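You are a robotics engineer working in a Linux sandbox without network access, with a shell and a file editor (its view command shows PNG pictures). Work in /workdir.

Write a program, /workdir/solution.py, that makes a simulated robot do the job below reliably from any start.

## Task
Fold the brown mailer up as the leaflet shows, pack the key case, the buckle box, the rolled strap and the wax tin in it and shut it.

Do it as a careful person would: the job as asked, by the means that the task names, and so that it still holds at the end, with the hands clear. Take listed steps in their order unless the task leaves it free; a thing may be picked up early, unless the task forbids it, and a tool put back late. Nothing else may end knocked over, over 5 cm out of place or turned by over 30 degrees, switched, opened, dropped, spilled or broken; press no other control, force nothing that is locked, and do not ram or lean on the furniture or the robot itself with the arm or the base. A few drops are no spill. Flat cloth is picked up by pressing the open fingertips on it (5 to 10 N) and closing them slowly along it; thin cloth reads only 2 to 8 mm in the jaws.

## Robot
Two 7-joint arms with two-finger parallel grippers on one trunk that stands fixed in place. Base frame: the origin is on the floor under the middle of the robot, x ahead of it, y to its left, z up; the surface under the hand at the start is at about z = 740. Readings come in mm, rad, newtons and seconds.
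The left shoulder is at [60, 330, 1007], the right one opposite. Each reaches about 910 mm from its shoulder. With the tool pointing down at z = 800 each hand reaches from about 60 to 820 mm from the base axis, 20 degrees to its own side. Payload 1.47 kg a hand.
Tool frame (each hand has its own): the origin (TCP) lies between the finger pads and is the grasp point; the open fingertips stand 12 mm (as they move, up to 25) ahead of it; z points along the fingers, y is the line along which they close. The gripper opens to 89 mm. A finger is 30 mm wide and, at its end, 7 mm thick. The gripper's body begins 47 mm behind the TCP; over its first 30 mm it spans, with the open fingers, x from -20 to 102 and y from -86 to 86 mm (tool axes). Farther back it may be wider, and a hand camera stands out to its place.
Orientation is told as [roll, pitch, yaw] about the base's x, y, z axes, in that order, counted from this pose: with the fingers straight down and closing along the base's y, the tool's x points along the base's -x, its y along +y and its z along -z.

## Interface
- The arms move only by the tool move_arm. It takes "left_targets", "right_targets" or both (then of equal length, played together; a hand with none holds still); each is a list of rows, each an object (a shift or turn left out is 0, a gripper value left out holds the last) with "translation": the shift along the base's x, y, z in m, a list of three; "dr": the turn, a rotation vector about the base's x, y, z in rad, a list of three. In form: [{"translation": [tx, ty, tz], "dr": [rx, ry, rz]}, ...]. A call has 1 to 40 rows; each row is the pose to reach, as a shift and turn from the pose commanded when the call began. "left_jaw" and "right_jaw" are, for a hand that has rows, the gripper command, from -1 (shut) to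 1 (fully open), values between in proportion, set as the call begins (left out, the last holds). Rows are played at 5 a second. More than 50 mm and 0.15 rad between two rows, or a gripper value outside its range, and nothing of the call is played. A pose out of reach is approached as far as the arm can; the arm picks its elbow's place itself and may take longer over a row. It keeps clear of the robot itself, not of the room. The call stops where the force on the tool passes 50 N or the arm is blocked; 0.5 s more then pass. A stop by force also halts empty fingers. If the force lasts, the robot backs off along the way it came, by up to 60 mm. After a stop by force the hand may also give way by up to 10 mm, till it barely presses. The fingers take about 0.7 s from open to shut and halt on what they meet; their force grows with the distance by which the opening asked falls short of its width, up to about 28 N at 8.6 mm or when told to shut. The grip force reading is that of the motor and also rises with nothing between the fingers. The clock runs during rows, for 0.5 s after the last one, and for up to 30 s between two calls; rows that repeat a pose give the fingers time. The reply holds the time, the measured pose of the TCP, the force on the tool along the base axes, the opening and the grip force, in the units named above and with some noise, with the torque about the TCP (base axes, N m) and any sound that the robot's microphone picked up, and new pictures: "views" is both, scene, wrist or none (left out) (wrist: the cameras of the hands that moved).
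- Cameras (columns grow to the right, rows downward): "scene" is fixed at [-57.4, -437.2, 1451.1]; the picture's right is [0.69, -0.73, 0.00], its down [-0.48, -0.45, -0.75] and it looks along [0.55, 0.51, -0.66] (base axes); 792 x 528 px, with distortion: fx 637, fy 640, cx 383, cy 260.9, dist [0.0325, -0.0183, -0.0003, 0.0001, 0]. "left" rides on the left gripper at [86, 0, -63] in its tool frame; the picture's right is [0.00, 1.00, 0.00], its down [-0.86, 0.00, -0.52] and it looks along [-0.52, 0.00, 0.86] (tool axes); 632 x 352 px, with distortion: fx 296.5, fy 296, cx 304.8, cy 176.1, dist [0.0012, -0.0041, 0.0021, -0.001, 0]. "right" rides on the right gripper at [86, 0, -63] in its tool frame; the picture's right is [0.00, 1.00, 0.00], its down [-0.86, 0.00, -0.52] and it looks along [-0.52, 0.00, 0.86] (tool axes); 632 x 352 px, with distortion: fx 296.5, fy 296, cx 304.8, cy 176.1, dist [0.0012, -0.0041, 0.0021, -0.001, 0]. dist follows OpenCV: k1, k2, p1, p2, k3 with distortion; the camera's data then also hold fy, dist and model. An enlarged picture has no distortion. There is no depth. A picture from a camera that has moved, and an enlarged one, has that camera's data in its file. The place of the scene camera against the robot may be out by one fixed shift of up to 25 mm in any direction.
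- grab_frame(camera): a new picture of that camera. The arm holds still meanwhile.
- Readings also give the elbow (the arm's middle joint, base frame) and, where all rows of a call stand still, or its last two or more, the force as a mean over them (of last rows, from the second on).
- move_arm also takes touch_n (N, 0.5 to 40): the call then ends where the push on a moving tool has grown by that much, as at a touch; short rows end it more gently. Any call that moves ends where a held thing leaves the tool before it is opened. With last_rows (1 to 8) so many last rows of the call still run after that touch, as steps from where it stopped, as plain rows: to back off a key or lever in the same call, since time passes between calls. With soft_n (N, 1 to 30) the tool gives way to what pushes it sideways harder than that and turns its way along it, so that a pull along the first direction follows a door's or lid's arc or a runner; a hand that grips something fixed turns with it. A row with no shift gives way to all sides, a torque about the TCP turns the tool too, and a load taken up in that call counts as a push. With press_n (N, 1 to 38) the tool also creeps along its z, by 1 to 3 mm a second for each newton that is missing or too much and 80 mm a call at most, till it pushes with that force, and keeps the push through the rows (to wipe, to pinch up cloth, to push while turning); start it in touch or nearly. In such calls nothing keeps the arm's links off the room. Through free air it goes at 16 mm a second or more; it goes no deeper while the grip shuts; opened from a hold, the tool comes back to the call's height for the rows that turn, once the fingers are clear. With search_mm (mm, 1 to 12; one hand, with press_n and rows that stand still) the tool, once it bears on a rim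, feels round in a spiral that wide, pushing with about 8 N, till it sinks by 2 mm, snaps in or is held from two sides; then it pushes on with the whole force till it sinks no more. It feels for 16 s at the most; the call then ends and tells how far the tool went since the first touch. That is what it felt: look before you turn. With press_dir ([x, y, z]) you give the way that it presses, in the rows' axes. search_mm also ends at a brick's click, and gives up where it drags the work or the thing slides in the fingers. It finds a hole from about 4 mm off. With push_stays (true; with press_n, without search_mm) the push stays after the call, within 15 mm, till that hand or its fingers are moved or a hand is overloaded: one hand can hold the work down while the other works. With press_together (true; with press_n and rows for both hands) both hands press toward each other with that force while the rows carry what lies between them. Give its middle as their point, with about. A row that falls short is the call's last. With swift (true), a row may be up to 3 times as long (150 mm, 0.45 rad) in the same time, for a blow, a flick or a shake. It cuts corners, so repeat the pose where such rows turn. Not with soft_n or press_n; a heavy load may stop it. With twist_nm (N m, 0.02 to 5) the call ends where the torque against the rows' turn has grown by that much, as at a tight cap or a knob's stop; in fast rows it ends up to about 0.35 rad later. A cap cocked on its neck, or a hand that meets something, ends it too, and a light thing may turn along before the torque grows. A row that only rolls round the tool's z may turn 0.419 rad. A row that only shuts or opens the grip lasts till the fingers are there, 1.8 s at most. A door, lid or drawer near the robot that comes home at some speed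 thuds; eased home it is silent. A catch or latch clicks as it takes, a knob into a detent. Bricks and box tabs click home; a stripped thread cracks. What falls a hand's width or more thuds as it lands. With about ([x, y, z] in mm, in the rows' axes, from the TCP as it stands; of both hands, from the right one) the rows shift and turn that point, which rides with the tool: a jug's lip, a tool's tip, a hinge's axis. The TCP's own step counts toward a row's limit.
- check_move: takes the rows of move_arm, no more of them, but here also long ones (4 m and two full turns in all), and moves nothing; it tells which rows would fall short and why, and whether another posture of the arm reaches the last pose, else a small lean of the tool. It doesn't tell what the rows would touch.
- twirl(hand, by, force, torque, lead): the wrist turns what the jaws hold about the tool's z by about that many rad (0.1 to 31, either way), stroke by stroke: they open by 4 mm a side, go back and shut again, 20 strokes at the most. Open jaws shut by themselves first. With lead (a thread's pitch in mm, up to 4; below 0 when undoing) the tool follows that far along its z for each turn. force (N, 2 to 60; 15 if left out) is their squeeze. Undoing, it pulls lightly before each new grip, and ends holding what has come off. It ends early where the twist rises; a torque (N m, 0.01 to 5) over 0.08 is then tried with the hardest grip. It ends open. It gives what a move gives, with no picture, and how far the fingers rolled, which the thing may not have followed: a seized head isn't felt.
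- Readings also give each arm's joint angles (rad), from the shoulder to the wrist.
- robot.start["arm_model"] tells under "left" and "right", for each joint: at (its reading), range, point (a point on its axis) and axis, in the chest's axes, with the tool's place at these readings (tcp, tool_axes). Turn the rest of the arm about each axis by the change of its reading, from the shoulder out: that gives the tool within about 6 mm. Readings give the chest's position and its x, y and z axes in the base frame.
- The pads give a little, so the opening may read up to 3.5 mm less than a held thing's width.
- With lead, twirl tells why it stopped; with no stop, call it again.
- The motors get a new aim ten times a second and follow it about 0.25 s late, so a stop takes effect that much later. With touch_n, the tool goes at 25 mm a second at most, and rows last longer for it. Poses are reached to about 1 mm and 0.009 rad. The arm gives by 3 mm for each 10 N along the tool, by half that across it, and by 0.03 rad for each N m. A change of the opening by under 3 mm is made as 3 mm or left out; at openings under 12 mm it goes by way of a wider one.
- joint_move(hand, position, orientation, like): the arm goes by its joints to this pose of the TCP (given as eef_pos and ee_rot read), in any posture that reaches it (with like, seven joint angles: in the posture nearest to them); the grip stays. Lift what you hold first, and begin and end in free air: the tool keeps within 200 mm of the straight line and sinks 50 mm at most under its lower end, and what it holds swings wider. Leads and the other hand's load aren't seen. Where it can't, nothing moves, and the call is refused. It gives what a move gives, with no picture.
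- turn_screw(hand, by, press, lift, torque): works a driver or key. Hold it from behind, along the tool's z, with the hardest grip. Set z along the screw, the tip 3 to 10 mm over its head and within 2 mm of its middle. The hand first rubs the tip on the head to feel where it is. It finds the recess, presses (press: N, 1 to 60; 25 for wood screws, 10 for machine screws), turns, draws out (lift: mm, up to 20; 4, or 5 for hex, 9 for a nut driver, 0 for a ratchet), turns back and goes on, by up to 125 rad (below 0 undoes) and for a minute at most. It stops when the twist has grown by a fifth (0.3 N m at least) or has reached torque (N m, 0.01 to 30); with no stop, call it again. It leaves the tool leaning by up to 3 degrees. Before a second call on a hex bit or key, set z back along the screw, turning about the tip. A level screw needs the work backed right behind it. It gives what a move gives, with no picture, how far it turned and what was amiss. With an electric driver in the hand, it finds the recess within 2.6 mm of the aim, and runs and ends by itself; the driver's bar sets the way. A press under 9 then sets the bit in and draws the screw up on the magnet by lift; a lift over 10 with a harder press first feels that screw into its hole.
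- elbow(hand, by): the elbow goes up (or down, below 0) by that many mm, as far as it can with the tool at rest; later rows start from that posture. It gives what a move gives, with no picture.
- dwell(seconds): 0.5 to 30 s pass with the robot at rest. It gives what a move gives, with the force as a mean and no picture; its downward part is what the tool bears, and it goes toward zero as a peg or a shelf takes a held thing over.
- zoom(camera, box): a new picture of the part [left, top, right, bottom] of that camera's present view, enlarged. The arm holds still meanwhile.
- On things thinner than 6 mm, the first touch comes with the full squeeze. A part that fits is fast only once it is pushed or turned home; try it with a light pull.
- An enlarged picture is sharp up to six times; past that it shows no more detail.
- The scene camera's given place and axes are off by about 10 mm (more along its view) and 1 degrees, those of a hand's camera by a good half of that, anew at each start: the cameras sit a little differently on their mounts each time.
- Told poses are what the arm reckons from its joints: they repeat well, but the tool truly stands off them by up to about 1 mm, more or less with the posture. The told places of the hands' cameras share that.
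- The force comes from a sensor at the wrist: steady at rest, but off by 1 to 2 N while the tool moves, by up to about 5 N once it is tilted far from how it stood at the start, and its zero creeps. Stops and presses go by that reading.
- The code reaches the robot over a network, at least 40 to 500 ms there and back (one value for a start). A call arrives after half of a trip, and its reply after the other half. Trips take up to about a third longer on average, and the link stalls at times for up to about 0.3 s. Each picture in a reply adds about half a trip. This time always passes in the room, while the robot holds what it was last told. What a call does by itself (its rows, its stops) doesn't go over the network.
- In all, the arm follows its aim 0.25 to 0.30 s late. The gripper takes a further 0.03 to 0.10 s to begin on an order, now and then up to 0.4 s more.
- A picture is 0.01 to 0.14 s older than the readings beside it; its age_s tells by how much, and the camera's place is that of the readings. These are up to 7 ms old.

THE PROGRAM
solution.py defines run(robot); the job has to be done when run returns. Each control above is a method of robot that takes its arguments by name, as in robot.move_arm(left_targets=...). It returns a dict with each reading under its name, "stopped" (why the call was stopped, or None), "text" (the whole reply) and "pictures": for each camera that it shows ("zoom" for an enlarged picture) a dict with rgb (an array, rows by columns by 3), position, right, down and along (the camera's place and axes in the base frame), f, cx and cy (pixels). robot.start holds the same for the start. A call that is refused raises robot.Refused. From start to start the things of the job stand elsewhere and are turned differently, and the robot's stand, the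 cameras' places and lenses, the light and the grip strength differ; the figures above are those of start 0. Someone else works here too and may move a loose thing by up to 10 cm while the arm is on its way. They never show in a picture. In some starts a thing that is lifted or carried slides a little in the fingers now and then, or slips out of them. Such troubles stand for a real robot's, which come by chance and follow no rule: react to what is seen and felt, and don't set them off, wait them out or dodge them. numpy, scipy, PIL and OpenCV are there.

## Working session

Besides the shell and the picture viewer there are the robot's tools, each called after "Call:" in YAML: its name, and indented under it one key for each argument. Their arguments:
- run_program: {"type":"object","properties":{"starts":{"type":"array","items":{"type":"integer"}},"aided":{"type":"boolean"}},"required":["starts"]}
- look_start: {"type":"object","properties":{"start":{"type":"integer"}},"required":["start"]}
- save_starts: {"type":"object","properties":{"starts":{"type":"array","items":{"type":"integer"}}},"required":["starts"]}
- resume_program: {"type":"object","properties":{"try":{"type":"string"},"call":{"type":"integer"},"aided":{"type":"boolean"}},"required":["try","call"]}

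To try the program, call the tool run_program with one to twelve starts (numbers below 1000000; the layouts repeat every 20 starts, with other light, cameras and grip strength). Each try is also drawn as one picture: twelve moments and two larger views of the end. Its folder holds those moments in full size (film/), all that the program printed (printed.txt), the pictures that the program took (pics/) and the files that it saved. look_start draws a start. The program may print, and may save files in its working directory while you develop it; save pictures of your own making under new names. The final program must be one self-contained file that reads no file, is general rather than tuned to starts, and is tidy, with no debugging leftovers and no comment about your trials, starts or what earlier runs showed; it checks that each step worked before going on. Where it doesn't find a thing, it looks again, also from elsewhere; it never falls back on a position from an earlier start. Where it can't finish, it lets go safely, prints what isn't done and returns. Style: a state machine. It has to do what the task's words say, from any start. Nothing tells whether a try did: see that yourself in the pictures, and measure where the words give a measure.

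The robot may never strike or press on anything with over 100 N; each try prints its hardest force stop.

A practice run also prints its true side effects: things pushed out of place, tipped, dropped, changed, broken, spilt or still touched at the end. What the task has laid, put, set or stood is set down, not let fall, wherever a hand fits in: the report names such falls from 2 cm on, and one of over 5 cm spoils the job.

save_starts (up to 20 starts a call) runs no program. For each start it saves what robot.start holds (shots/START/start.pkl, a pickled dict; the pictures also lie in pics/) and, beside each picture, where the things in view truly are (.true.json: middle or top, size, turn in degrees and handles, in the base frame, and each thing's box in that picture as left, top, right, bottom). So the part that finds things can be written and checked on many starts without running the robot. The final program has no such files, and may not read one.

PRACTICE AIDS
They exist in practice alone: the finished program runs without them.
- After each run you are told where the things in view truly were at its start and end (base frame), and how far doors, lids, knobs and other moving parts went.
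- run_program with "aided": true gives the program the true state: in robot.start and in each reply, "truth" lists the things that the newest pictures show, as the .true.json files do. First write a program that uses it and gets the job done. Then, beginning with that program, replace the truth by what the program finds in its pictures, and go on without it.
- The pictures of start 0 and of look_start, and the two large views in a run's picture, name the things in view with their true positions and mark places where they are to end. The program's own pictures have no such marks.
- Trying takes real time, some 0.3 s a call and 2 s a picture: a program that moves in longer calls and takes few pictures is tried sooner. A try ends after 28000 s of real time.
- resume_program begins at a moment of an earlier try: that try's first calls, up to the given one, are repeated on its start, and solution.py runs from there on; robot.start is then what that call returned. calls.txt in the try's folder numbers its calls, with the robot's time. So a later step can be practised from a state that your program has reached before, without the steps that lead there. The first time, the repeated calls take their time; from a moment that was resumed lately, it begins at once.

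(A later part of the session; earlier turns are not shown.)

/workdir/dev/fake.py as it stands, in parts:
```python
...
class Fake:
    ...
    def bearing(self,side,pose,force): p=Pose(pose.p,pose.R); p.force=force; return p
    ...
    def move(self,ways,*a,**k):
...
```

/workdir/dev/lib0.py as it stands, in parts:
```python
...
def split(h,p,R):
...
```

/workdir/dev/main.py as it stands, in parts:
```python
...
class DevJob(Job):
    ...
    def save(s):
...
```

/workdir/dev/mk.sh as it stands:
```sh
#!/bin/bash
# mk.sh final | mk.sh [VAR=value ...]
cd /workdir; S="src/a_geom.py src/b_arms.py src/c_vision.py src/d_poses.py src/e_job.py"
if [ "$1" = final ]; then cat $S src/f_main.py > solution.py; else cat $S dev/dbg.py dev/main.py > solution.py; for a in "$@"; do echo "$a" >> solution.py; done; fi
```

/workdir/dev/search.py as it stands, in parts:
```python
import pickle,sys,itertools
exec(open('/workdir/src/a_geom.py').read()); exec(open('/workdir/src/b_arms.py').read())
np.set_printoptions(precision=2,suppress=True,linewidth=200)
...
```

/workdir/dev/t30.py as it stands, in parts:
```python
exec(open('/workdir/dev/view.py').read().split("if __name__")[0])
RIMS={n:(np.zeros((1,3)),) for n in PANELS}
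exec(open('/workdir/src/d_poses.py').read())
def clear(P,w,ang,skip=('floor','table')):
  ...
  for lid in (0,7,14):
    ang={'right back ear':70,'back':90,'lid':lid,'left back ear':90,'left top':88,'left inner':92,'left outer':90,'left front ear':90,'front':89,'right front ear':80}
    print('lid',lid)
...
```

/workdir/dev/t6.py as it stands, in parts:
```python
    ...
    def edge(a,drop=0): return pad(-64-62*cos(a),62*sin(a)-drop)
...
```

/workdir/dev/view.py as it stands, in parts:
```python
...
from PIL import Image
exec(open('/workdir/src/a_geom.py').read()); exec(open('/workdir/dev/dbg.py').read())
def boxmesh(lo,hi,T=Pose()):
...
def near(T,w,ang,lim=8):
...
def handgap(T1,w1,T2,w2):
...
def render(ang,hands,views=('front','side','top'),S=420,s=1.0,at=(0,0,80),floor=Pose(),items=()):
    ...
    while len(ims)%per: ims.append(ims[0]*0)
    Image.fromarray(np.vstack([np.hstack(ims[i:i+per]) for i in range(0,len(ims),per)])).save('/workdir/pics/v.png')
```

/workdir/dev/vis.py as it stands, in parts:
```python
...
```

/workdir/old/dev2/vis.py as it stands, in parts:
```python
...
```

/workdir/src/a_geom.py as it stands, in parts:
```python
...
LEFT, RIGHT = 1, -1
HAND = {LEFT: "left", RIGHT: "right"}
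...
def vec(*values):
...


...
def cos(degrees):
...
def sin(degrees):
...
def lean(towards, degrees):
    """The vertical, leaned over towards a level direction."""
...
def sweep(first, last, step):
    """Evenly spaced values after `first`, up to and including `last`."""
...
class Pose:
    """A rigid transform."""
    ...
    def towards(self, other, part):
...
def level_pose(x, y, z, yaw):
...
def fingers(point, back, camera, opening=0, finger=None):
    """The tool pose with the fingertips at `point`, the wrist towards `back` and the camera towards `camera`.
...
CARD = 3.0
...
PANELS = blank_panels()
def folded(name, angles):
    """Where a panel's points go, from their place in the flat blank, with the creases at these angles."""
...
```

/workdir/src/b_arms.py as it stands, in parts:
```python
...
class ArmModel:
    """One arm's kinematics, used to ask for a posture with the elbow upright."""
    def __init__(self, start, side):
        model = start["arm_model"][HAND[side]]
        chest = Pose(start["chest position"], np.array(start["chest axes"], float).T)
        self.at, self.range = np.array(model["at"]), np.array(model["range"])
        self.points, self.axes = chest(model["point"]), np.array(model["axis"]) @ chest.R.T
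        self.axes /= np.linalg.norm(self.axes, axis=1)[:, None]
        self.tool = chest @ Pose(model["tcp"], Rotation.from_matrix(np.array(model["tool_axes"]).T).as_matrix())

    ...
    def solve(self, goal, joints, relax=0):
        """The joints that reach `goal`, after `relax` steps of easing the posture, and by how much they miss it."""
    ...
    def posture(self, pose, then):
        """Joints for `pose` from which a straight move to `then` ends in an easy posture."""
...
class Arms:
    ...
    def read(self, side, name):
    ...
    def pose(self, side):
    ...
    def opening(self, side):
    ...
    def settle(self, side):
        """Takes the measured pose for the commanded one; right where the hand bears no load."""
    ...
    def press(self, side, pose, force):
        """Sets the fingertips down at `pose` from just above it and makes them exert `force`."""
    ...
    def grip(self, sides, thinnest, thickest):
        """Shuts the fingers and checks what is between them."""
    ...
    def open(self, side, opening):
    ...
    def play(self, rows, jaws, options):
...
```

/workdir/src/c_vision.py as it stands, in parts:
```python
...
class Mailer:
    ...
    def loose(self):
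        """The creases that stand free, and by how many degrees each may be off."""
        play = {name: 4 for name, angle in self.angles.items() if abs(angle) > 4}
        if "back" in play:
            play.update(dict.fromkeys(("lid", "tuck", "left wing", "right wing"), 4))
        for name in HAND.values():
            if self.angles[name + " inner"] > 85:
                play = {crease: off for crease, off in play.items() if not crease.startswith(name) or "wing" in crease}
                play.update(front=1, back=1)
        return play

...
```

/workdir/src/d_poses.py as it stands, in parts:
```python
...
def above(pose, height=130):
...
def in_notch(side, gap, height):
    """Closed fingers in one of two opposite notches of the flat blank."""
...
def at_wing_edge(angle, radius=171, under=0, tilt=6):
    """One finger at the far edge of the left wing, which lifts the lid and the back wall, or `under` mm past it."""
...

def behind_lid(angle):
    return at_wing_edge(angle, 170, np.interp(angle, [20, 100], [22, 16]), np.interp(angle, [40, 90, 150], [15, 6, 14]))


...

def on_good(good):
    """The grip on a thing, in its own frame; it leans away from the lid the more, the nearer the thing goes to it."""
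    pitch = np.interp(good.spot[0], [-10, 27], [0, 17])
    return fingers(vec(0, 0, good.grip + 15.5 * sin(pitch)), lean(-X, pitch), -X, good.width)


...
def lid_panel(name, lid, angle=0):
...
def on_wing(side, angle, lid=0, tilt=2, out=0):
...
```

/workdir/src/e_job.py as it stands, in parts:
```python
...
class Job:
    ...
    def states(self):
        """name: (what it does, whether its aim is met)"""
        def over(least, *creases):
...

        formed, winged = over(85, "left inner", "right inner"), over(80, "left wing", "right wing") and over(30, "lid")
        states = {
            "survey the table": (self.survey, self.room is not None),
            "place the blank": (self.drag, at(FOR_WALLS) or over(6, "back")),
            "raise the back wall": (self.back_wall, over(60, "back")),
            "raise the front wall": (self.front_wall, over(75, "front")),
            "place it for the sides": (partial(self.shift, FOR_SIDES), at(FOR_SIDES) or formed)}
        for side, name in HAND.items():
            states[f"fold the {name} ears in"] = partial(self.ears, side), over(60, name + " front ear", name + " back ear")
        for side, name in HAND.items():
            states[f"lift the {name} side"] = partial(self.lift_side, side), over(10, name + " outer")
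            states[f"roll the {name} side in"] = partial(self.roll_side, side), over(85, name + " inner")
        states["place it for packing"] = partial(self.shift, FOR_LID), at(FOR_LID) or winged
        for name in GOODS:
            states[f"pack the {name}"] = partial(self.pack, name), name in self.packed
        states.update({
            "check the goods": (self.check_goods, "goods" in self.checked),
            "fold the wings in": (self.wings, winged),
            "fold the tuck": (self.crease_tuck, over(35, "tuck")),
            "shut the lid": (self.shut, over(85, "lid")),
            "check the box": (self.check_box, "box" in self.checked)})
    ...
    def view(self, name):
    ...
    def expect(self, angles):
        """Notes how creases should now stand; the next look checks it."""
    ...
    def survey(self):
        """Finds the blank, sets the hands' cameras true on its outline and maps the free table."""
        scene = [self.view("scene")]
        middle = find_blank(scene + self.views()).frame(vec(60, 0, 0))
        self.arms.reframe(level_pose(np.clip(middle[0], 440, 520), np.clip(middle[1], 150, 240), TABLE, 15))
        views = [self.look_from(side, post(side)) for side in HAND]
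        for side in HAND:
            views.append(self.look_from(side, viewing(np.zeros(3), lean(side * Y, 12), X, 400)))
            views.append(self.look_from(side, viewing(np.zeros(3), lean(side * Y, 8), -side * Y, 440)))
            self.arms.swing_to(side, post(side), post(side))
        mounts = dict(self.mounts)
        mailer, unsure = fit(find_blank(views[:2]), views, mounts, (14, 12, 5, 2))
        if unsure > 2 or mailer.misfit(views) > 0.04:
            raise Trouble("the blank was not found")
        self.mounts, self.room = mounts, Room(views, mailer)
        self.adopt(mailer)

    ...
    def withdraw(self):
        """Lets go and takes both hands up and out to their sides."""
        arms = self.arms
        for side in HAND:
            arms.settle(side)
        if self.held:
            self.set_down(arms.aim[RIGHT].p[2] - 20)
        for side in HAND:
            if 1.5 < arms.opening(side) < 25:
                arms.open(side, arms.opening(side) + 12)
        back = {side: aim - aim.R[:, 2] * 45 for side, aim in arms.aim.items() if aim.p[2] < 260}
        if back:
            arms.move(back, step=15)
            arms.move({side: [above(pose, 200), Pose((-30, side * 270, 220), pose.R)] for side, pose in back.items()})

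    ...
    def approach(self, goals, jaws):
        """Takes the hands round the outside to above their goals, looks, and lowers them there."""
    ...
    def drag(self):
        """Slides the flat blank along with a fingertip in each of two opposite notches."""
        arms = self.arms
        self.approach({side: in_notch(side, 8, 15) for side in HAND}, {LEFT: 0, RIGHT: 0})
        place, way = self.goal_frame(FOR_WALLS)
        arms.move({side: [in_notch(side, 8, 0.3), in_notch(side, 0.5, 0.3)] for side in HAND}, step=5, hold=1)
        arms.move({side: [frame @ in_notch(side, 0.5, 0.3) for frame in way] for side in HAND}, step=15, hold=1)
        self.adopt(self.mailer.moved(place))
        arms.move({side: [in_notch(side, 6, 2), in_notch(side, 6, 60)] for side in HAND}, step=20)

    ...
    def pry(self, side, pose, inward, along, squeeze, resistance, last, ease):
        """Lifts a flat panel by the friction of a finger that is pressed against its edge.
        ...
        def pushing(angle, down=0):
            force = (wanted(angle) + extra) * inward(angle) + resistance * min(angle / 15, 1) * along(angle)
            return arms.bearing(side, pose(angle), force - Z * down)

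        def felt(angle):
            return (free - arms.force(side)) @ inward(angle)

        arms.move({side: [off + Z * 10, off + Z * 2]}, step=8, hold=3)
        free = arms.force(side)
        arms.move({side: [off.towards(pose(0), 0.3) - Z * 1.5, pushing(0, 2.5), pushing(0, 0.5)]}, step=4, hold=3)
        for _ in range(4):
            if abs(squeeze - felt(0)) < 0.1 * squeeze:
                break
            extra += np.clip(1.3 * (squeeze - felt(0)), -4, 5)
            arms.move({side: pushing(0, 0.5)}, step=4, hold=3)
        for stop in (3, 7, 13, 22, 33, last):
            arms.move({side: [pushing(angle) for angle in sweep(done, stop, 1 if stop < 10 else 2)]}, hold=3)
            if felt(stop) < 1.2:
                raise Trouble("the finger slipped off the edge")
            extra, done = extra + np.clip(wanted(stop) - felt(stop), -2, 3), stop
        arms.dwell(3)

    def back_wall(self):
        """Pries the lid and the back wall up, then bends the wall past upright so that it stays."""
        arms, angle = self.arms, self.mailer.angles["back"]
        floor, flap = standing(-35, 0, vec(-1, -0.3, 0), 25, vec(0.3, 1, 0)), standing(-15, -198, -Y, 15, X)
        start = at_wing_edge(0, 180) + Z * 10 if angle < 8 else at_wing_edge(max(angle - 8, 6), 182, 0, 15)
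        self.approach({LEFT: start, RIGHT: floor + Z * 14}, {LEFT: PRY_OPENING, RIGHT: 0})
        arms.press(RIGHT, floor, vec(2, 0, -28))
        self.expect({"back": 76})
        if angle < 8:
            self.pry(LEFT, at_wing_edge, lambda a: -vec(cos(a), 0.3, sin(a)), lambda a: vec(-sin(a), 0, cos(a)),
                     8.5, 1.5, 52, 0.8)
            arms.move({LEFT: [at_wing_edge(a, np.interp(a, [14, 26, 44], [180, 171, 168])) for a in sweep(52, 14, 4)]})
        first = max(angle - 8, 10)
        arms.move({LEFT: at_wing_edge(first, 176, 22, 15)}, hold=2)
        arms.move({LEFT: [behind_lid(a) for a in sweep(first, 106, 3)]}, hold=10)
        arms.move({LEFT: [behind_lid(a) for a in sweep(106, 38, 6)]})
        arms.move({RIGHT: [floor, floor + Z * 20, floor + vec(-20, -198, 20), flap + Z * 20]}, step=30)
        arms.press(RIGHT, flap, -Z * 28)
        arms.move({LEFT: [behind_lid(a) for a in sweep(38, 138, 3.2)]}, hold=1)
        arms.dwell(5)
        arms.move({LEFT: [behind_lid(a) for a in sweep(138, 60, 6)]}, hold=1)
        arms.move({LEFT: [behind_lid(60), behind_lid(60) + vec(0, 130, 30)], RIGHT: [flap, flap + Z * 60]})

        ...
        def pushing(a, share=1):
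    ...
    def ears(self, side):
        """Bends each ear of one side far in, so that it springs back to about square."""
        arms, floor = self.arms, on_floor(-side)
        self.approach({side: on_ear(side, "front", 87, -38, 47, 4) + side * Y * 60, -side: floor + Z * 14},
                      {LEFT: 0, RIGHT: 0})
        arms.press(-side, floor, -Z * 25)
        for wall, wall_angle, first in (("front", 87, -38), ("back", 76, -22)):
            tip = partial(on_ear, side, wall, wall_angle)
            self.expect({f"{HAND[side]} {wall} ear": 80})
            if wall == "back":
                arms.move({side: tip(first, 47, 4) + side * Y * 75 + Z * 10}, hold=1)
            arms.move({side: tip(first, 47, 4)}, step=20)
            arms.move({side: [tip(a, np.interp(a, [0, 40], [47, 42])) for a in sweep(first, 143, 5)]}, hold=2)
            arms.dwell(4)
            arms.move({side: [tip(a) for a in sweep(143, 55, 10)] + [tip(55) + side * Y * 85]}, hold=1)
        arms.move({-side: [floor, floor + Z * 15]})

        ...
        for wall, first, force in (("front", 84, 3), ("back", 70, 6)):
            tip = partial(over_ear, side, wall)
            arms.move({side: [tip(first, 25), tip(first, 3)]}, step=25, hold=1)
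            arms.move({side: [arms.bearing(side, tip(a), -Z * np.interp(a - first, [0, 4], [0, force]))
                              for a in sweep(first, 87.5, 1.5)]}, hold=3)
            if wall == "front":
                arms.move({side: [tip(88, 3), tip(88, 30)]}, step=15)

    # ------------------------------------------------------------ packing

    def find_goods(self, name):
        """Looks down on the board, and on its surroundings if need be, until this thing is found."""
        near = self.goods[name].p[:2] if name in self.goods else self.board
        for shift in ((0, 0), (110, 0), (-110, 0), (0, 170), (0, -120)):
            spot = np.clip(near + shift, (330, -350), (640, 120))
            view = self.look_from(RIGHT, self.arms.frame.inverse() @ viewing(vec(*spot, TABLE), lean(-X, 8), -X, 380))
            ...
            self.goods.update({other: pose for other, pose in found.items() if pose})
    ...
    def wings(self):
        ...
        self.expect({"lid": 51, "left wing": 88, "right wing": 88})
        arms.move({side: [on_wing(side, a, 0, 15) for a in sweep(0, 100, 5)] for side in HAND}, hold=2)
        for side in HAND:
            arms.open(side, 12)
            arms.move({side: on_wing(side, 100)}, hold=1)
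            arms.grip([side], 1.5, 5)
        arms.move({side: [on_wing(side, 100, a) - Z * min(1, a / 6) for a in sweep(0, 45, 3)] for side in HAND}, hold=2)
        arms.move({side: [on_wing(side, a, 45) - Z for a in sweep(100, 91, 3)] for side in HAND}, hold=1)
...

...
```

```bash
cd /workdir && python3 - <<'E'
import re
def sub(f,a,b,n=1):
    s=open(f).read(); assert s.count(a)>=1,(f,a); assert n==0 or s.count(a)==n,(a,s.count(a)); open(f,'w').write(s.replace(a,b))
P='src/d_poses.py'; J='src/e_job.py'; V='src/c_vision.py'
sub(P,'''def behind_lid(angle):
    return at_wing_edge(angle, 170, np.interp(angle, [20, 100], [22, 16]), np.interp(angle, [40, 90, 150], [15, 6, 14]))
''','''def behind_lid(angle, radius=170):
    """The same finger wedged under the wing's edge."""
    return at_wing_edge(angle, radius, np.interp(angle, [1, 8.5, 20, 100], [0, 22, 22, 16]),
                        np.interp(angle, [10, 40, 90, 150], [22, 15, 6, 14]))
''')
sub(P,'''def on_good(good):''','''def on_side_wall(side):
    return fingers(vec(-35, side * 99.5, 68.5), lean(-X, 10), side * Y)


def before_lid(angle):
    """Closed fingers at the inside of the upright lid."""
    return fingers(lid_panel("lid", angle)(vec(272, -50, CARD + 7)), lean(-X, 35), -Y)


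def on_good(good):''')
sub(V,'''        play = {name: 4 for name, angle in self.angles.items() if abs(angle) > 4}
        if "back" in play:
            play.update(dict.fromkeys(("lid", "tuck", "left wing", "right wing"), 4))''','''        play = {name: 4 for name, angle in self.angles.items() if abs(angle) > 3}
        if "back" in play or "lid" in play:
            play.update(dict.fromkeys(("back", "lid", "tuck", "left wing", "right wing"), 4))''')
sub(J,'''        for side, name in HAND.items():
            states[f"lift the {name} side"] = partial(self.lift_side, side), over(10, name + " outer")
            states[f"roll the {name} side in"] = partial(self.roll_side, side), over(85, name + " inner")
''','''        for side, name in HAND.items():
            states[f"lift the {name} side"] = partial(self.lift_side, side), over(10, name + " outer")
            states[f"roll the {name} side in"] = partial(self.roll_side, side), over(85, name + " inner")
            if side == LEFT:
                states["tip the lid back"] = self.tip_lid, not over(2, "lid") or "goods" in self.checked
''')
sub(J,'''        for side in HAND:
            arms.settle(side)
        if self.held:''','''        arms.move({side: arms.pose(side) for side in HAND}, step=5, hold=1)
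        if self.held:''')
sub(J,'''[in_notch(side, 8, 0.3), in_notch(side, 0.5, 0.3)]''','''[in_notch(side, 8, -1), in_notch(side, 0.5, -1)]''')
sub(J,'''in_notch(side, 0.5, 0.3) for frame''','''in_notch(side, 0.5, -1) for frame''')
sub(J,'''            return arms.bearing(side, pose(angle), force - Z * down)''','''            return arms.bearing(side, pose(angle) + sunk, force - Z * down)''')
sub(J,'''        arms.move({side: [off.towards(pose(0), 0.3) - Z * 1.5, pushing(0, 2.5), pushing(0, 0.5)]}, step=4, hold=3)
''','''        arms.move({side: off - Z * 2}, step=4, hold=3)
        sunk = Z * (arms.pose(side).p[2] - off.p[2])  # where the table really is
        arms.move({side: [off.towards(pose(0), 0.3) + sunk - Z, pushing(0, 2.5), pushing(0, 1)]}, step=4, hold=3)
''')
sub(J,'''            arms.move({side: pushing(0, 0.5)}, step=4, hold=3)
        for stop in (3, 7, 13, 22, 33, last):''','''            arms.move({side: pushing(0, 1)}, step=4, hold=3)
        for stop in sorted({3, 7, 13, 22, 33, last}):''')
sub(J,'''        arms, angle = self.arms, self.mailer.angles["back"]
''','''        arms, edge = self.arms, folded("lid", self.mailer.angles)(vec(235, 0, 0))
        angle = np.degrees(np.arctan2(edge[2], edge[0] - 64))
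''')
sub(J,'''        start = at_wing_edge(0, 180) + Z * 10 if angle < 8 else at_wing_edge(max(angle - 8, 6), 182, 0, 15)
''','''        start = at_wing_edge(0, 180) + Z * 10 if angle < 3 else behind_lid(angle, 190)
''')
sub(J,'''        self.expect({"back": 76})
        if angle < 8:
            self.pry(LEFT, at_wing_edge, lambda a: -vec(cos(a), 0.3, sin(a)), lambda a: vec(-sin(a), 0, cos(a)),
                     8.5, 1.5, 52, 0.8)
            arms.move({LEFT: [at_wing_edge(a, np.interp(a, [14, 26, 44], [180, 171, 168])) for a in sweep(52, 14, 4)]})
        first = max(angle - 8, 10)
        arms.move({LEFT: at_wing_edge(first, 176, 22, 15)}, hold=2)
        arms.move({LEFT: [behind_lid(a) for a in sweep(first, 106, 3)]}, hold=10)
''','''        self.expect({"back": 74, "lid": 6})
        if angle < 3:
            self.pry(LEFT, at_wing_edge, lambda a: -vec(cos(a), 0.3, sin(a)), lambda a: vec(-sin(a), 0, cos(a)),
                     8, 1.5, 33, 0.8)
            angle = 8
            arms.move({LEFT: [at_wing_edge(a, np.interp(a, [8, 16, 30], [182, 172, 170])) for a in sweep(33, angle, 3)]
                       + [behind_lid(angle, 190)]}, hold=1)
        arms.move({LEFT: behind_lid(angle, 172)}, step=6, hold=1)
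        arms.move({LEFT: [behind_lid(a) for a in sweep(angle, 106, 3)]}, hold=10)
''')
sub(J,'''("back", 76, -22)''','''("back", 74, -22)''')
sub(J,'''    # ------------------------------------------------------------ packing
''','''    def tip_lid(self):
        """Bends the lid backwards until it rests clear of the box's opening."""
        arms, wall, angle = self.arms, on_side_wall(LEFT), self.mailer.angles["lid"] + 10
        self.approach({LEFT: wall + Z * 14, RIGHT: before_lid(angle)}, {LEFT: 0, RIGHT: 0})
        arms.press(LEFT, wall, -Z * 20)
        self.expect({"lid": -6})
        arms.move({RIGHT: [before_lid(a) for a in sweep(angle, -25, 2.5)]}, hold=10)
        arms.move({RIGHT: [before_lid(a) for a in sweep(-25, 12, 4)]})
        arms.move({LEFT: [wall, wall + Z * 10, wall + Z * 60]}, step=20)

    # ------------------------------------------------------------ packing
''')
sub(J,'''        arms = self.arms
        self.approach({side: on_wing(side, 0, 0, 15, 50) for side in HAND}, {LEFT: 26, RIGHT: 26})
        arms.move({side: on_wing(side, 0, 0, 15) for side in HAND}, step=20, hold=1)
''','''        arms, lid = self.arms, self.mailer.angles["lid"]
        self.approach({side: on_wing(side, 0, lid, 15, 50) for side in HAND}, {LEFT: 30, RIGHT: 30})
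        lid = self.mailer.angles["lid"]
        arms.move({side: on_wing(side, 0, lid, 15) for side in HAND}, step=20, hold=1)
''')
sub(J,'''[on_wing(side, a, 0, 15) for a in sweep(0, 100, 5)]''','''[on_wing(side, a, lid, 15) for a in sweep(0, 100, 5)]''')
sub(J,'''arms.move({side: on_wing(side, 100)}, hold=1)''','''arms.move({side: on_wing(side, 100, lid)}, hold=1)''')
sub(J,'''        arms.move({side: [on_wing(side, 100, a) - Z * min(1, a / 6) for a in sweep(0, 45, 3)] for side in HAND}, hold=2)''',
'''        arms.move({side: [on_wing(side, 100, a) - Z * np.clip(a / 6, 0, 1) for a in sweep(lid, 45, 3)] for side in HAND},
                  hold=2)''')
E
grep -n "def on_wing" -A4 src/d_poses.py; dev/mk.sh; for l in 11 12 4 15; do (OMP_NUM_THREADS=1 python3 dev/fake.py $l > /tmp/f$l.txt 2>&1 &) ; done; sleep 60; tail -n 8 /tmp/f*.txt | cut -c1-250; nproc
```

```text
139:def on_wing(side, angle, lid=0, tilt=2, out=0):
140-    back = X * cos(tilt) + side * Y * sin(tilt)
141-    return lid_panel(HAND[side] + " wing", lid, angle) @ fingers(vec(213, side * 125, 1.5) + back * out, back, -side * Y)
142-
143-
==> /tmp/f11.txt <==

==> /tmp/f12.txt <==
end check the box call 405 t 885 shorts []
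left min [-0.8, -0.9, -0.7, 1.4, -1.0, -0.0, -1.7] max [0.9, 0.8, 1.2, 3.1, 1.7, 1.5, 2.1]
right min [-0.1, -0.5, -1.2, 0.7, -0.7, -0.4, -3.0] max [1.9, 1.2, 0.4, 2.8, 1.4, 1.7, 2.6]

==> /tmp/f15.txt <==
end check the box call 405 t 894 shorts []
left min [-0.8, -0.9, -0.7, 1.3, -1.0, -0.0, -1.6] max [0.9, 0.8, 1.2, 3.1, 1.7, 1.5, 2.1]
right min [-0.1, -0.7, -1.2, 0.7, -0.8, -0.4, -3.0] max [1.9, 1.2, 0.5, 3.0, 1.4, 1.7, 2.6]

==> /tmp/f4.txt <==
end check the box call 405 t 891 shorts [(341, 'fold the wings in'), (342, 'fold the wings in'), (345, 'fold the wings in'), (362, 'fold the wings in')]
left min [-0.8, -0.9, -0.7, 1.3, -1.2, 0.0, -1.8] max [0.9, 0.8, 1.2, 3.1, 1.7, 1.5, 2.2]
right min [-0.1, -0.8, -1.6, -0.1, -2.1, -1.7, -3.1] max [1.9, 1.6, 0.4, 3.1, 1.4, 2.6, 3.0]
2
```

```bash
cd /workdir && sleep 20; cat /tmp/f11.txt | cut -c1-250; grep -n "==\|!!\|SHORT\|reach\|goal" fake/4/trace.txt | tail -22 | cut -c1-200; grep -n "==\|!!\|SHORT\|reach\|goal" fake/11/trace.txt | tail -12 | cut -c1-200; cat > dev/t31.py <<'E'
exec(open('/workdir/dev/t30.py').read().split("if __name__")[0].replace('''.split("''','''.split("if __name__")[0])#''',0)) if 0 else None
exec(open('/workdir/dev/view.py').read().split("if __"+"name__")[0])
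RIMS={n:(np.zeros((1,3)),) for n in PANELS}
exec(open('/workdir/src/d_poses.py').read())
ims=[]
for lid in (17,7,-25):
    ang={'right back ear':70,'back':90,'lid':lid,'left back ear':90,'left top':88,'left inner':92,'left outer':90,'left front ear':90,'front':89,'right front ear':80}
    H=[(on_side_wall(LEFT),0,(110,140,230)),(before_lid(lid),0,(120,200,130))]
    for T,w,c in H: print(lid,[(float(d),k,p) for d,k,p in near(T,w,ang,12)][:5])
    print(handgap(*H[0][:2],*H[1][:2])); ims.append(render(ang,H,s=.8,at=(0,0,170)))
Image.fromarray(np.vstack(ims[::2])).save('pics/v.png')
E
python3 dev/t31.py
```

```text
[344] fold the wings in: the mailer is not as expected
end check the box call 420 t 913 shorts [(341, 'fold the wings in'), (342, 'fold the wings in'), (346, 'recover'), (347, 'recover')]
left min [-0.8, -0.8, -0.7, 1.4, -1.0, 0.0, -1.8] max [0.9, 0.8, 1.2, 3.1, 1.7, 1.5, 2.1]
right min [-0.1, -0.3, -1.2, -0.1, -0.6, -0.4, -2.9] max [1.9, 1.6, 0.4, 2.5, 1.4, 2.6, 2.6]
21:== fold the left ears in at call 101 t236
24:== fold the right ears in at call 119 t286
26:== lift the left side at call 137 t336
28:== roll the left side in at call 157 t378
39:== tip the lid back at call 184 t436
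41:== lift the right side at call 195 t461
43:== roll the right side in at call 215 t503
54:== place it for packing at call 236 t548
57:   goal [500. 150.  22.]
60:== pack the key case at call 247 t565
69:== pack the buckle box at call 275 t619
78:== pack the rolled strap at call 298 t664
86:== pack the wax tin at call 317 t695
94:== check the goods at call 336 t725
100:== fold the wings in at call 338 t729
102:341 t740 L[0 0 0]w30 R[0 0 0]w30   right arm out of reach 325
103:342 t742 L[0 0 0]w30 R[0 0 0]w30   right arm out of reach row 0 by 294 q=[0.41, 1.57, 0.21, -0.05, 0.09, 2.51, -1.44]
105:345 t743 L[0 0 0]w30 R[0 0 0]w30   right arm out of reach row 0 by 5 q=[0.4, 1.05, 0.32, 0.49, 0.0, 1.68, -1.35]
114:362 t783 L[0 0 0]w3 R[0 0 0]w14   right arm out of reach row 12 by 53 q=[0.8, 1.29, -1.6, 0.61, -1.69, -1.66, 2.94]
115:== fold the tuck at call 364 t791
121:== shut the lid at call 379 t829
125:== check the box at call 395 t875
94:== check the goods at call 336 t721
100:== fold the wings in at call 338 t725
102:341 t736 L[0 0 0]w30 R[0 0 0]w30   right arm out of reach 331
103:342 t738 L[0 0 0]w30 R[0 0 0]w30   right arm out of reach row 0 by 303 q=[0.4, 1.58, 0.2, -0.05, 0.11, 2.52, -1.44]
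105:!!  Trouble('the mailer is not as expected')
106:== recover at call 344 t738
107:346 t741 L[0 0 0]w30 R[0 0 0]w30   right arm out of reach row 0 by 8 q=[0.43, 1.12, 0.31, 0.32, -0.0, 1.77, -1.36]
108:347 t743 L[0 0 0]w30 R[0 0 0]w30   right arm out of reach row 0 by 17 q=[0.37, 0.97, 0.34, 0.52, -0.01, 1.71, -1.36]
110:== fold the wings in at call 353 t754
120:== fold the tuck at call 379 t816
126:== shut the lid at call 394 t851
130:== check the box at call 410 t897
17 [(1.1, 'plate-1', 'left inner'), (1.1, 'plate-1', 'left top'), (1.3, 'plate-1', 'left outer'), (2.3, 'plate1', 'left inner'), (2.3, 'plate1', 'left top')]
17 [(-2.8, 'rib-1', 'tuck'), (-0.5, 'plate-1', 'tuck'), (5.6, 'plate1', 'tuck'), (7.1, 'link-1', 'tuck'), (11.1, 'inlink-1', 'tuck')]
(np.float64(47.5), 'wrist', 'blackbox')
7 [(1.1, 'plate-1', 'left inner'), (1.1, 'plate-1', 'left top'), (1.3, 'plate-1', 'left outer'), (2.3, 'plate1', 'left inner'), (2.3, 'plate1', 'left top')]
7 [(-0.8, 'rib-1', 'tuck'), (-0.4, 'plate-1', 'tuck'), (5.6, 'plate1', 'tuck')]
(np.float64(47.5), 'wrist', 'blackbox')
-25 [(1.1, 'plate-1', 'left inner'), (1.1, 'plate-1', 'left top'), (1.3, 'plate-1', 'left outer'), (2.3, 'plate1', 'left inner'), (2.3, 'plate1', 'left top')]
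-25 [(2.5, 'plate-1', 'tuck'), (5.6, 'plate1', 'tuck'), (6.0, 'rib-1', 'tuck')]
(np.float64(62.8), 'wrist', 'blackbox')
```

View /workdir/pics/v.png

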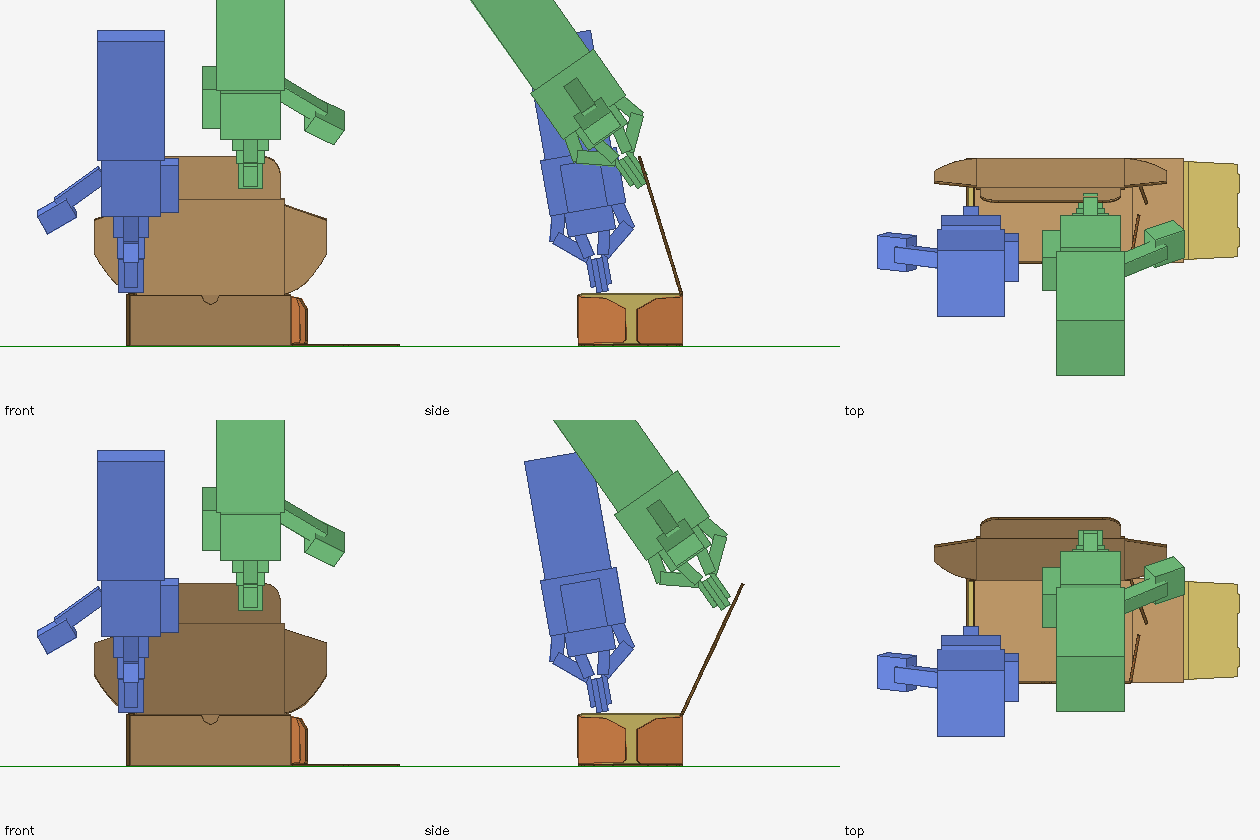

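```bash
cd /workdir && cat > dev/t32.py <<'E'
exec(open('/workdir/dev/vis.py').read())
st=pickle.load(open('shots/11/start.pkl','rb')); m=ArmModel(st,RIGHT); print(m.range.T)
for place in ((500,150,22),(500,150,16),(480,170,22),(520,130,26)):
  F=level_pose(*place[:2],740,place[2])
  for lid in (0,-6,-10):
    then=on_wing(RIGHT,0,lid,15,50); pose=Pose(vec(-30,-270,above(then).p[2]+40),then.R); then=F@then; pose=F@pose
    print(place,lid,then.p,[ (round(e),q.round(1).tolist()) for q,e in [m.solve(then, vec(0.6, 0.1, 0, 1.6, 0, 1.3, roll), 50) for roll in (-2.5, 0, 2.5)]], m.posture(pose,then).round(1))
E
python3 dev/t32.py; grep -n "def wings" -A14 dev/c2.py dev/c3.py | cut -c1-220
```

```text
[[-3.05 -2.02 -3.05 -0.05 -3.05 -1.66 -3.05]
 [ 3.05  2.06  3.05  3.16  3.05  3.11  3.05]]
(500, 150, 22) 0 [614.83  40.75 962.55] [(0, [0.5, 0.7, 0.1, 1.1, 0.2, 1.3, -1.5]), (0, [0.5, 0.7, 0.1, 1.1, 0.2, 1.3, -1.5]), (443, [1.0, 1.0, -1.2, 1.0, 1.2, 1.7, 3.0])] [ 0.3  0.3  0.   1.6  0.3  1.3 -1.7]
(500, 150, 22) -6 [630.14  46.94 961.57] [(15, [0.5, 1.1, 0.2, 0.3, 0.1, 1.8, -1.4]), (6, [0.5, 1.3, 0.2, 0.1, 0.1, 1.9, -1.4]), (526, [0.6, 1.1, -0.5, 0.4, 0.7, 1.8, 3.0])] [ 0.4  1.6  0.2 -0.   0.1  2.6 -1.5]
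(500, 150, 22) -10 [640.26  51.03 959.96] [(34, [0.5, 1.3, 0.2, 0.1, 0.1, 1.9, -1.4]), (36, [0.4, 1.0, 0.2, 0.6, 0.1, 1.7, -1.4]), (547, [0.6, 1.0, -0.5, 0.7, 0.6, 1.7, 3.0])] [ 0.4  1.5  0.3 -0.   0.   2.6 -1.5]
(500, 150, 16) 0 [602.78  29.35 962.55] [(0, [0.5, 0.6, 0.1, 1.2, 0.2, 1.2, -1.4]), (0, [0.5, 0.6, 0.1, 1.2, 0.2, 1.2, -1.4]), (449, [1.2, 1.0, -1.3, 1.2, 1.2, 1.7, 3.0])] [ 0.3  0.2  0.   1.7  0.3  1.2 -1.6]
(500, 150, 16) -6 [618.66  33.9  961.57] [(0, [0.4, 0.8, 0.1, 0.9, 0.2, 1.5, -1.4]), (0, [0.4, 0.8, 0.1, 0.9, 0.2, 1.5, -1.4]), (500, [0.9, 1.0, -1.1, 0.8, 1.1, 1.8, 3.0])] [ 0.3  0.3  0.   1.6  0.3  1.4 -1.6]
(500, 150, 16) -10 [629.15  36.91 959.96] [(10, [0.5, 1.3, 0.3, 0.0, 0.0, 1.9, -1.3]), (9, [0.4, 0.9, 0.3, 0.8, 0.1, 1.6, -1.3]), (543, [0.6, 1.0, -0.5, 0.6, 0.7, 1.8, 3.0])] [ 0.1  0.3  0.3  1.5  0.2  1.5 -1.5]
(480, 170, 22) 0 [594.83  60.75 962.55] [(0, [0.5, 0.7, 0.1, 1.1, 0.2, 1.3, -1.5]), (0, [0.5, 0.7, 0.1, 1.1, 0.2, 1.3, -1.5]), (447, [1.1, 1.0, -1.3, 1.1, 1.2, 1.7, 3.0])] [ 0.3  0.3  0.   1.6  0.3  1.3 -1.7]
(480, 170, 22) -6 [610.14  66.94 961.57] [(0, [0.5, 1.0, 0.1, 0.6, 0.2, 1.7, -1.4]), (0, [0.5, 1.0, 0.1, 0.6, 0.2, 1.7, -1.4]), (526, [0.7, 1.1, -0.8, 0.5, 0.9, 1.8, 3.0])] [ 0.3  0.3  0.   1.5  0.3  1.4 -1.6]
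(480, 170, 22) -10 [620.26  71.03 959.96] [(26, [0.5, 1.2, 0.2, 0.1, 0.1, 1.9, -1.3]), (28, [0.5, 1.0, 0.2, 0.6, 0.1, 1.7, -1.4]), (570, [0.5, 1.1, -0.3, 0.3, 0.5, 1.8, 3.0])] [ 0.4  1.6  0.3 -0.   0.   2.7 -1.5]
(520, 130, 26) 0 [642.17  29.03 962.55] [(0, [0.4, 0.9, 0.1, 0.8, 0.2, 1.5, -1.6]), (0, [0.4, 0.9, 0.1, 0.8, 0.2, 1.5, -1.6]), (446, [0.8, 1.0, -1.0, 0.7, 1.1, 1.7, 3.0])] [ 0.2  0.4  0.   1.4  0.2  1.4 -1.8]
(520, 130, 26) -6 [657.01  36.27 961.57] [(30, [0.4, 1.3, 0.2, 0.1, 0.1, 1.9, -1.5]), (30, [0.4, 0.9, 0.2, 0.7, 0.1, 1.6, -1.5]), (502, [0.6, 1.0, -0.3, 0.6, 0.5, 1.7, 3.0])] [ 0.3  1.5  0.3 -0.   0.   2.4 -1.6]
(520, 130, 26) -10 [666.82  41.05 959.96] [(56, [0.5, 1.3, 0.3, 0.0, 0.0, 2.0, -1.4]), (62, [0.4, 1.0, 0.2, 0.6, 0.1, 1.7, -1.5]), (513, [0.5, 1.1, -0.1, 0.4, 0.4, 1.8, 3.0])] [ 0.3  1.4  0.3 -0.  -0.   2.3 -1.6]
dev/c2.py:37:def wings(robot,A,F):
dev/c2.py-38-    robot.tag='wings'
dev/c2.py-39-    def grip(s,*a): return F@wing_grip(s,*a)
dev/c2.py-40-    for s in HAND:
dev/c2.py-41-        A.swing_to(s,grip(s,0,0,15,50)+F.R@vec(0,s*40,0),grip(s,60))
dev/c2.py-42-    A.move({s:[grip(s,0,0,15,35),grip(s,0)] for s in HAND},jaws={LEFT:26,RIGHT:26},step=20,hold=1)
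dev/c2.py-43-    A.move({s:grip(s,0) for s in HAND},jaws={LEFT:0,RIGHT:0},hold=3)
dev/c2.py-44-    for g0,g1 in((0,50),(50,100)):
dev/c2.py-45-        robot.expect(left_wing=g1,right_wing=g1)
dev/c2.py-46-        A.move({s:[grip(s,g) for g in sweep(g0,g1,5)] for s in HAND},hold=2)
dev/c2.py-47-    for s in HAND:
dev/c2.py-48-        A.move({s:grip(s,100)},jaws={s:12},hold=2)
dev/c2.py-49-        A.move({s:grip(s,100,0,2)},hold=1)
dev/c2.py-50-        A.move({s:grip(s,100,0,2)},jaws={s:0},hold=3)
dev/c2.py-51-    for a0,a1 in((0,20),(20,35),(35,45)):
```

```bash
cd /workdir && cat > dev/ed.py <<'E'
def sub(f,a,b,n=1):
    s=open(f).read(); assert s.count(a)>=1,(f,a); assert n==0 or s.count(a)==n,(a,s.count(a)); open(f,'w').write(s.replace(a,b))
A='/workdir/src/b_arms.py'; G='/workdir/src/a_geom.py'; P='/workdir/src/d_poses.py'; J='/workdir/src/e_job.py'; V='/workdir/src/c_vision.py'
E
python3 - <<'E'
exec(open('/workdir/dev/ed.py').read())
sub(A,'''        self.points, self.axes =''','''        self.range[3, 0] = 0.3  # never quite stretched
        self.points, self.axes =''')
sub(J,'''        arms, lid = self.arms, self.mailer.angles["lid"]
        self.approach({side: on_wing(side, 0, lid, 15, 50) for side in HAND}, {LEFT: 30, RIGHT: 30})
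        lid = self.mailer.angles["lid"]
        arms.move({side: on_wing(side, 0, lid, 15) for side in HAND}, step=20, hold=1)
        arms.grip(HAND, 1.5, 5)
''','''        arms, off = self.arms, -100 * sin(self.mailer.angles["lid"]) * X
        self.approach({side: on_wing(side, 0, 0, 15, 50) + off for side in HAND}, {LEFT: 40, RIGHT: 40})
        arms.move({side: on_wing(side, 0, 0, 15) + off for side in HAND}, step=20, hold=1)
        arms.move({side: on_wing(side, 0, 0, 15) for side in HAND}, step=5, hold=1)
        arms.grip(HAND, 1.5, 5)
''')
sub(J,'''[on_wing(side, a, lid, 15) for a in sweep(0, 100, 5)]''','''[on_wing(side, a, 0, 15) for a in sweep(0, 100, 5)]''')
sub(J,'''arms.move({side: on_wing(side, 100, lid)}, hold=1)''','''arms.move({side: on_wing(side, 100)}, hold=1)''')
sub(J,'''        arms.move({side: [on_wing(side, 100, a) - Z * np.clip(a / 6, 0, 1) for a in sweep(lid, 45, 3)] for side in HAND},
                  hold=2)''','''        arms.move({side: [on_wing(side, 100, a) - Z * min(1, a / 6) for a in sweep(0, 45, 3)] for side in HAND}, hold=2)''')
sub(J,'''sweep(angle, -25, 2.5)''','''sweep(angle, -24, 2.5)''')
sub(J,'''sweep(-25, 12, 4)''','''sweep(-24, 12, 4)''')
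E
dev/mk.sh; for l in 11 4; do (OMP_NUM_THREADS=1 python3 dev/fake.py $l > /tmp/f$l.txt 2>&1 &) ; done; sleep 50; tail -n 8 /tmp/f11.txt /tmp/f4.txt | cut -c1-250; dev/mk.sh GUIDE=True GIVEUP=4
```

```text
==> /tmp/f11.txt <==
end check the box call 406 t 884 shorts []
left min [-0.8, -0.8, -0.6, 1.4, -0.7, -0.1, -1.8] max [0.7, 0.8, 1.3, 3.1, 1.7, 1.5, 2.1]
right min [-0.1, -0.3, -1.3, 0.8, -0.6, -0.4, -2.9] max [1.9, 1.2, 0.4, 2.5, 1.4, 1.7, 2.6]

==> /tmp/f4.txt <==
end check the box call 406 t 888 shorts []
left min [-0.8, -0.9, -0.6, 1.4, -0.7, -0.0, -1.8] max [0.7, 0.8, 1.3, 3.1, 1.7, 1.5, 2.1]
right min [-0.1, -0.8, -1.2, 0.8, -0.9, -0.4, -3.1] max [1.9, 1.2, 0.4, 3.1, 1.4, 1.7, 2.6]
```

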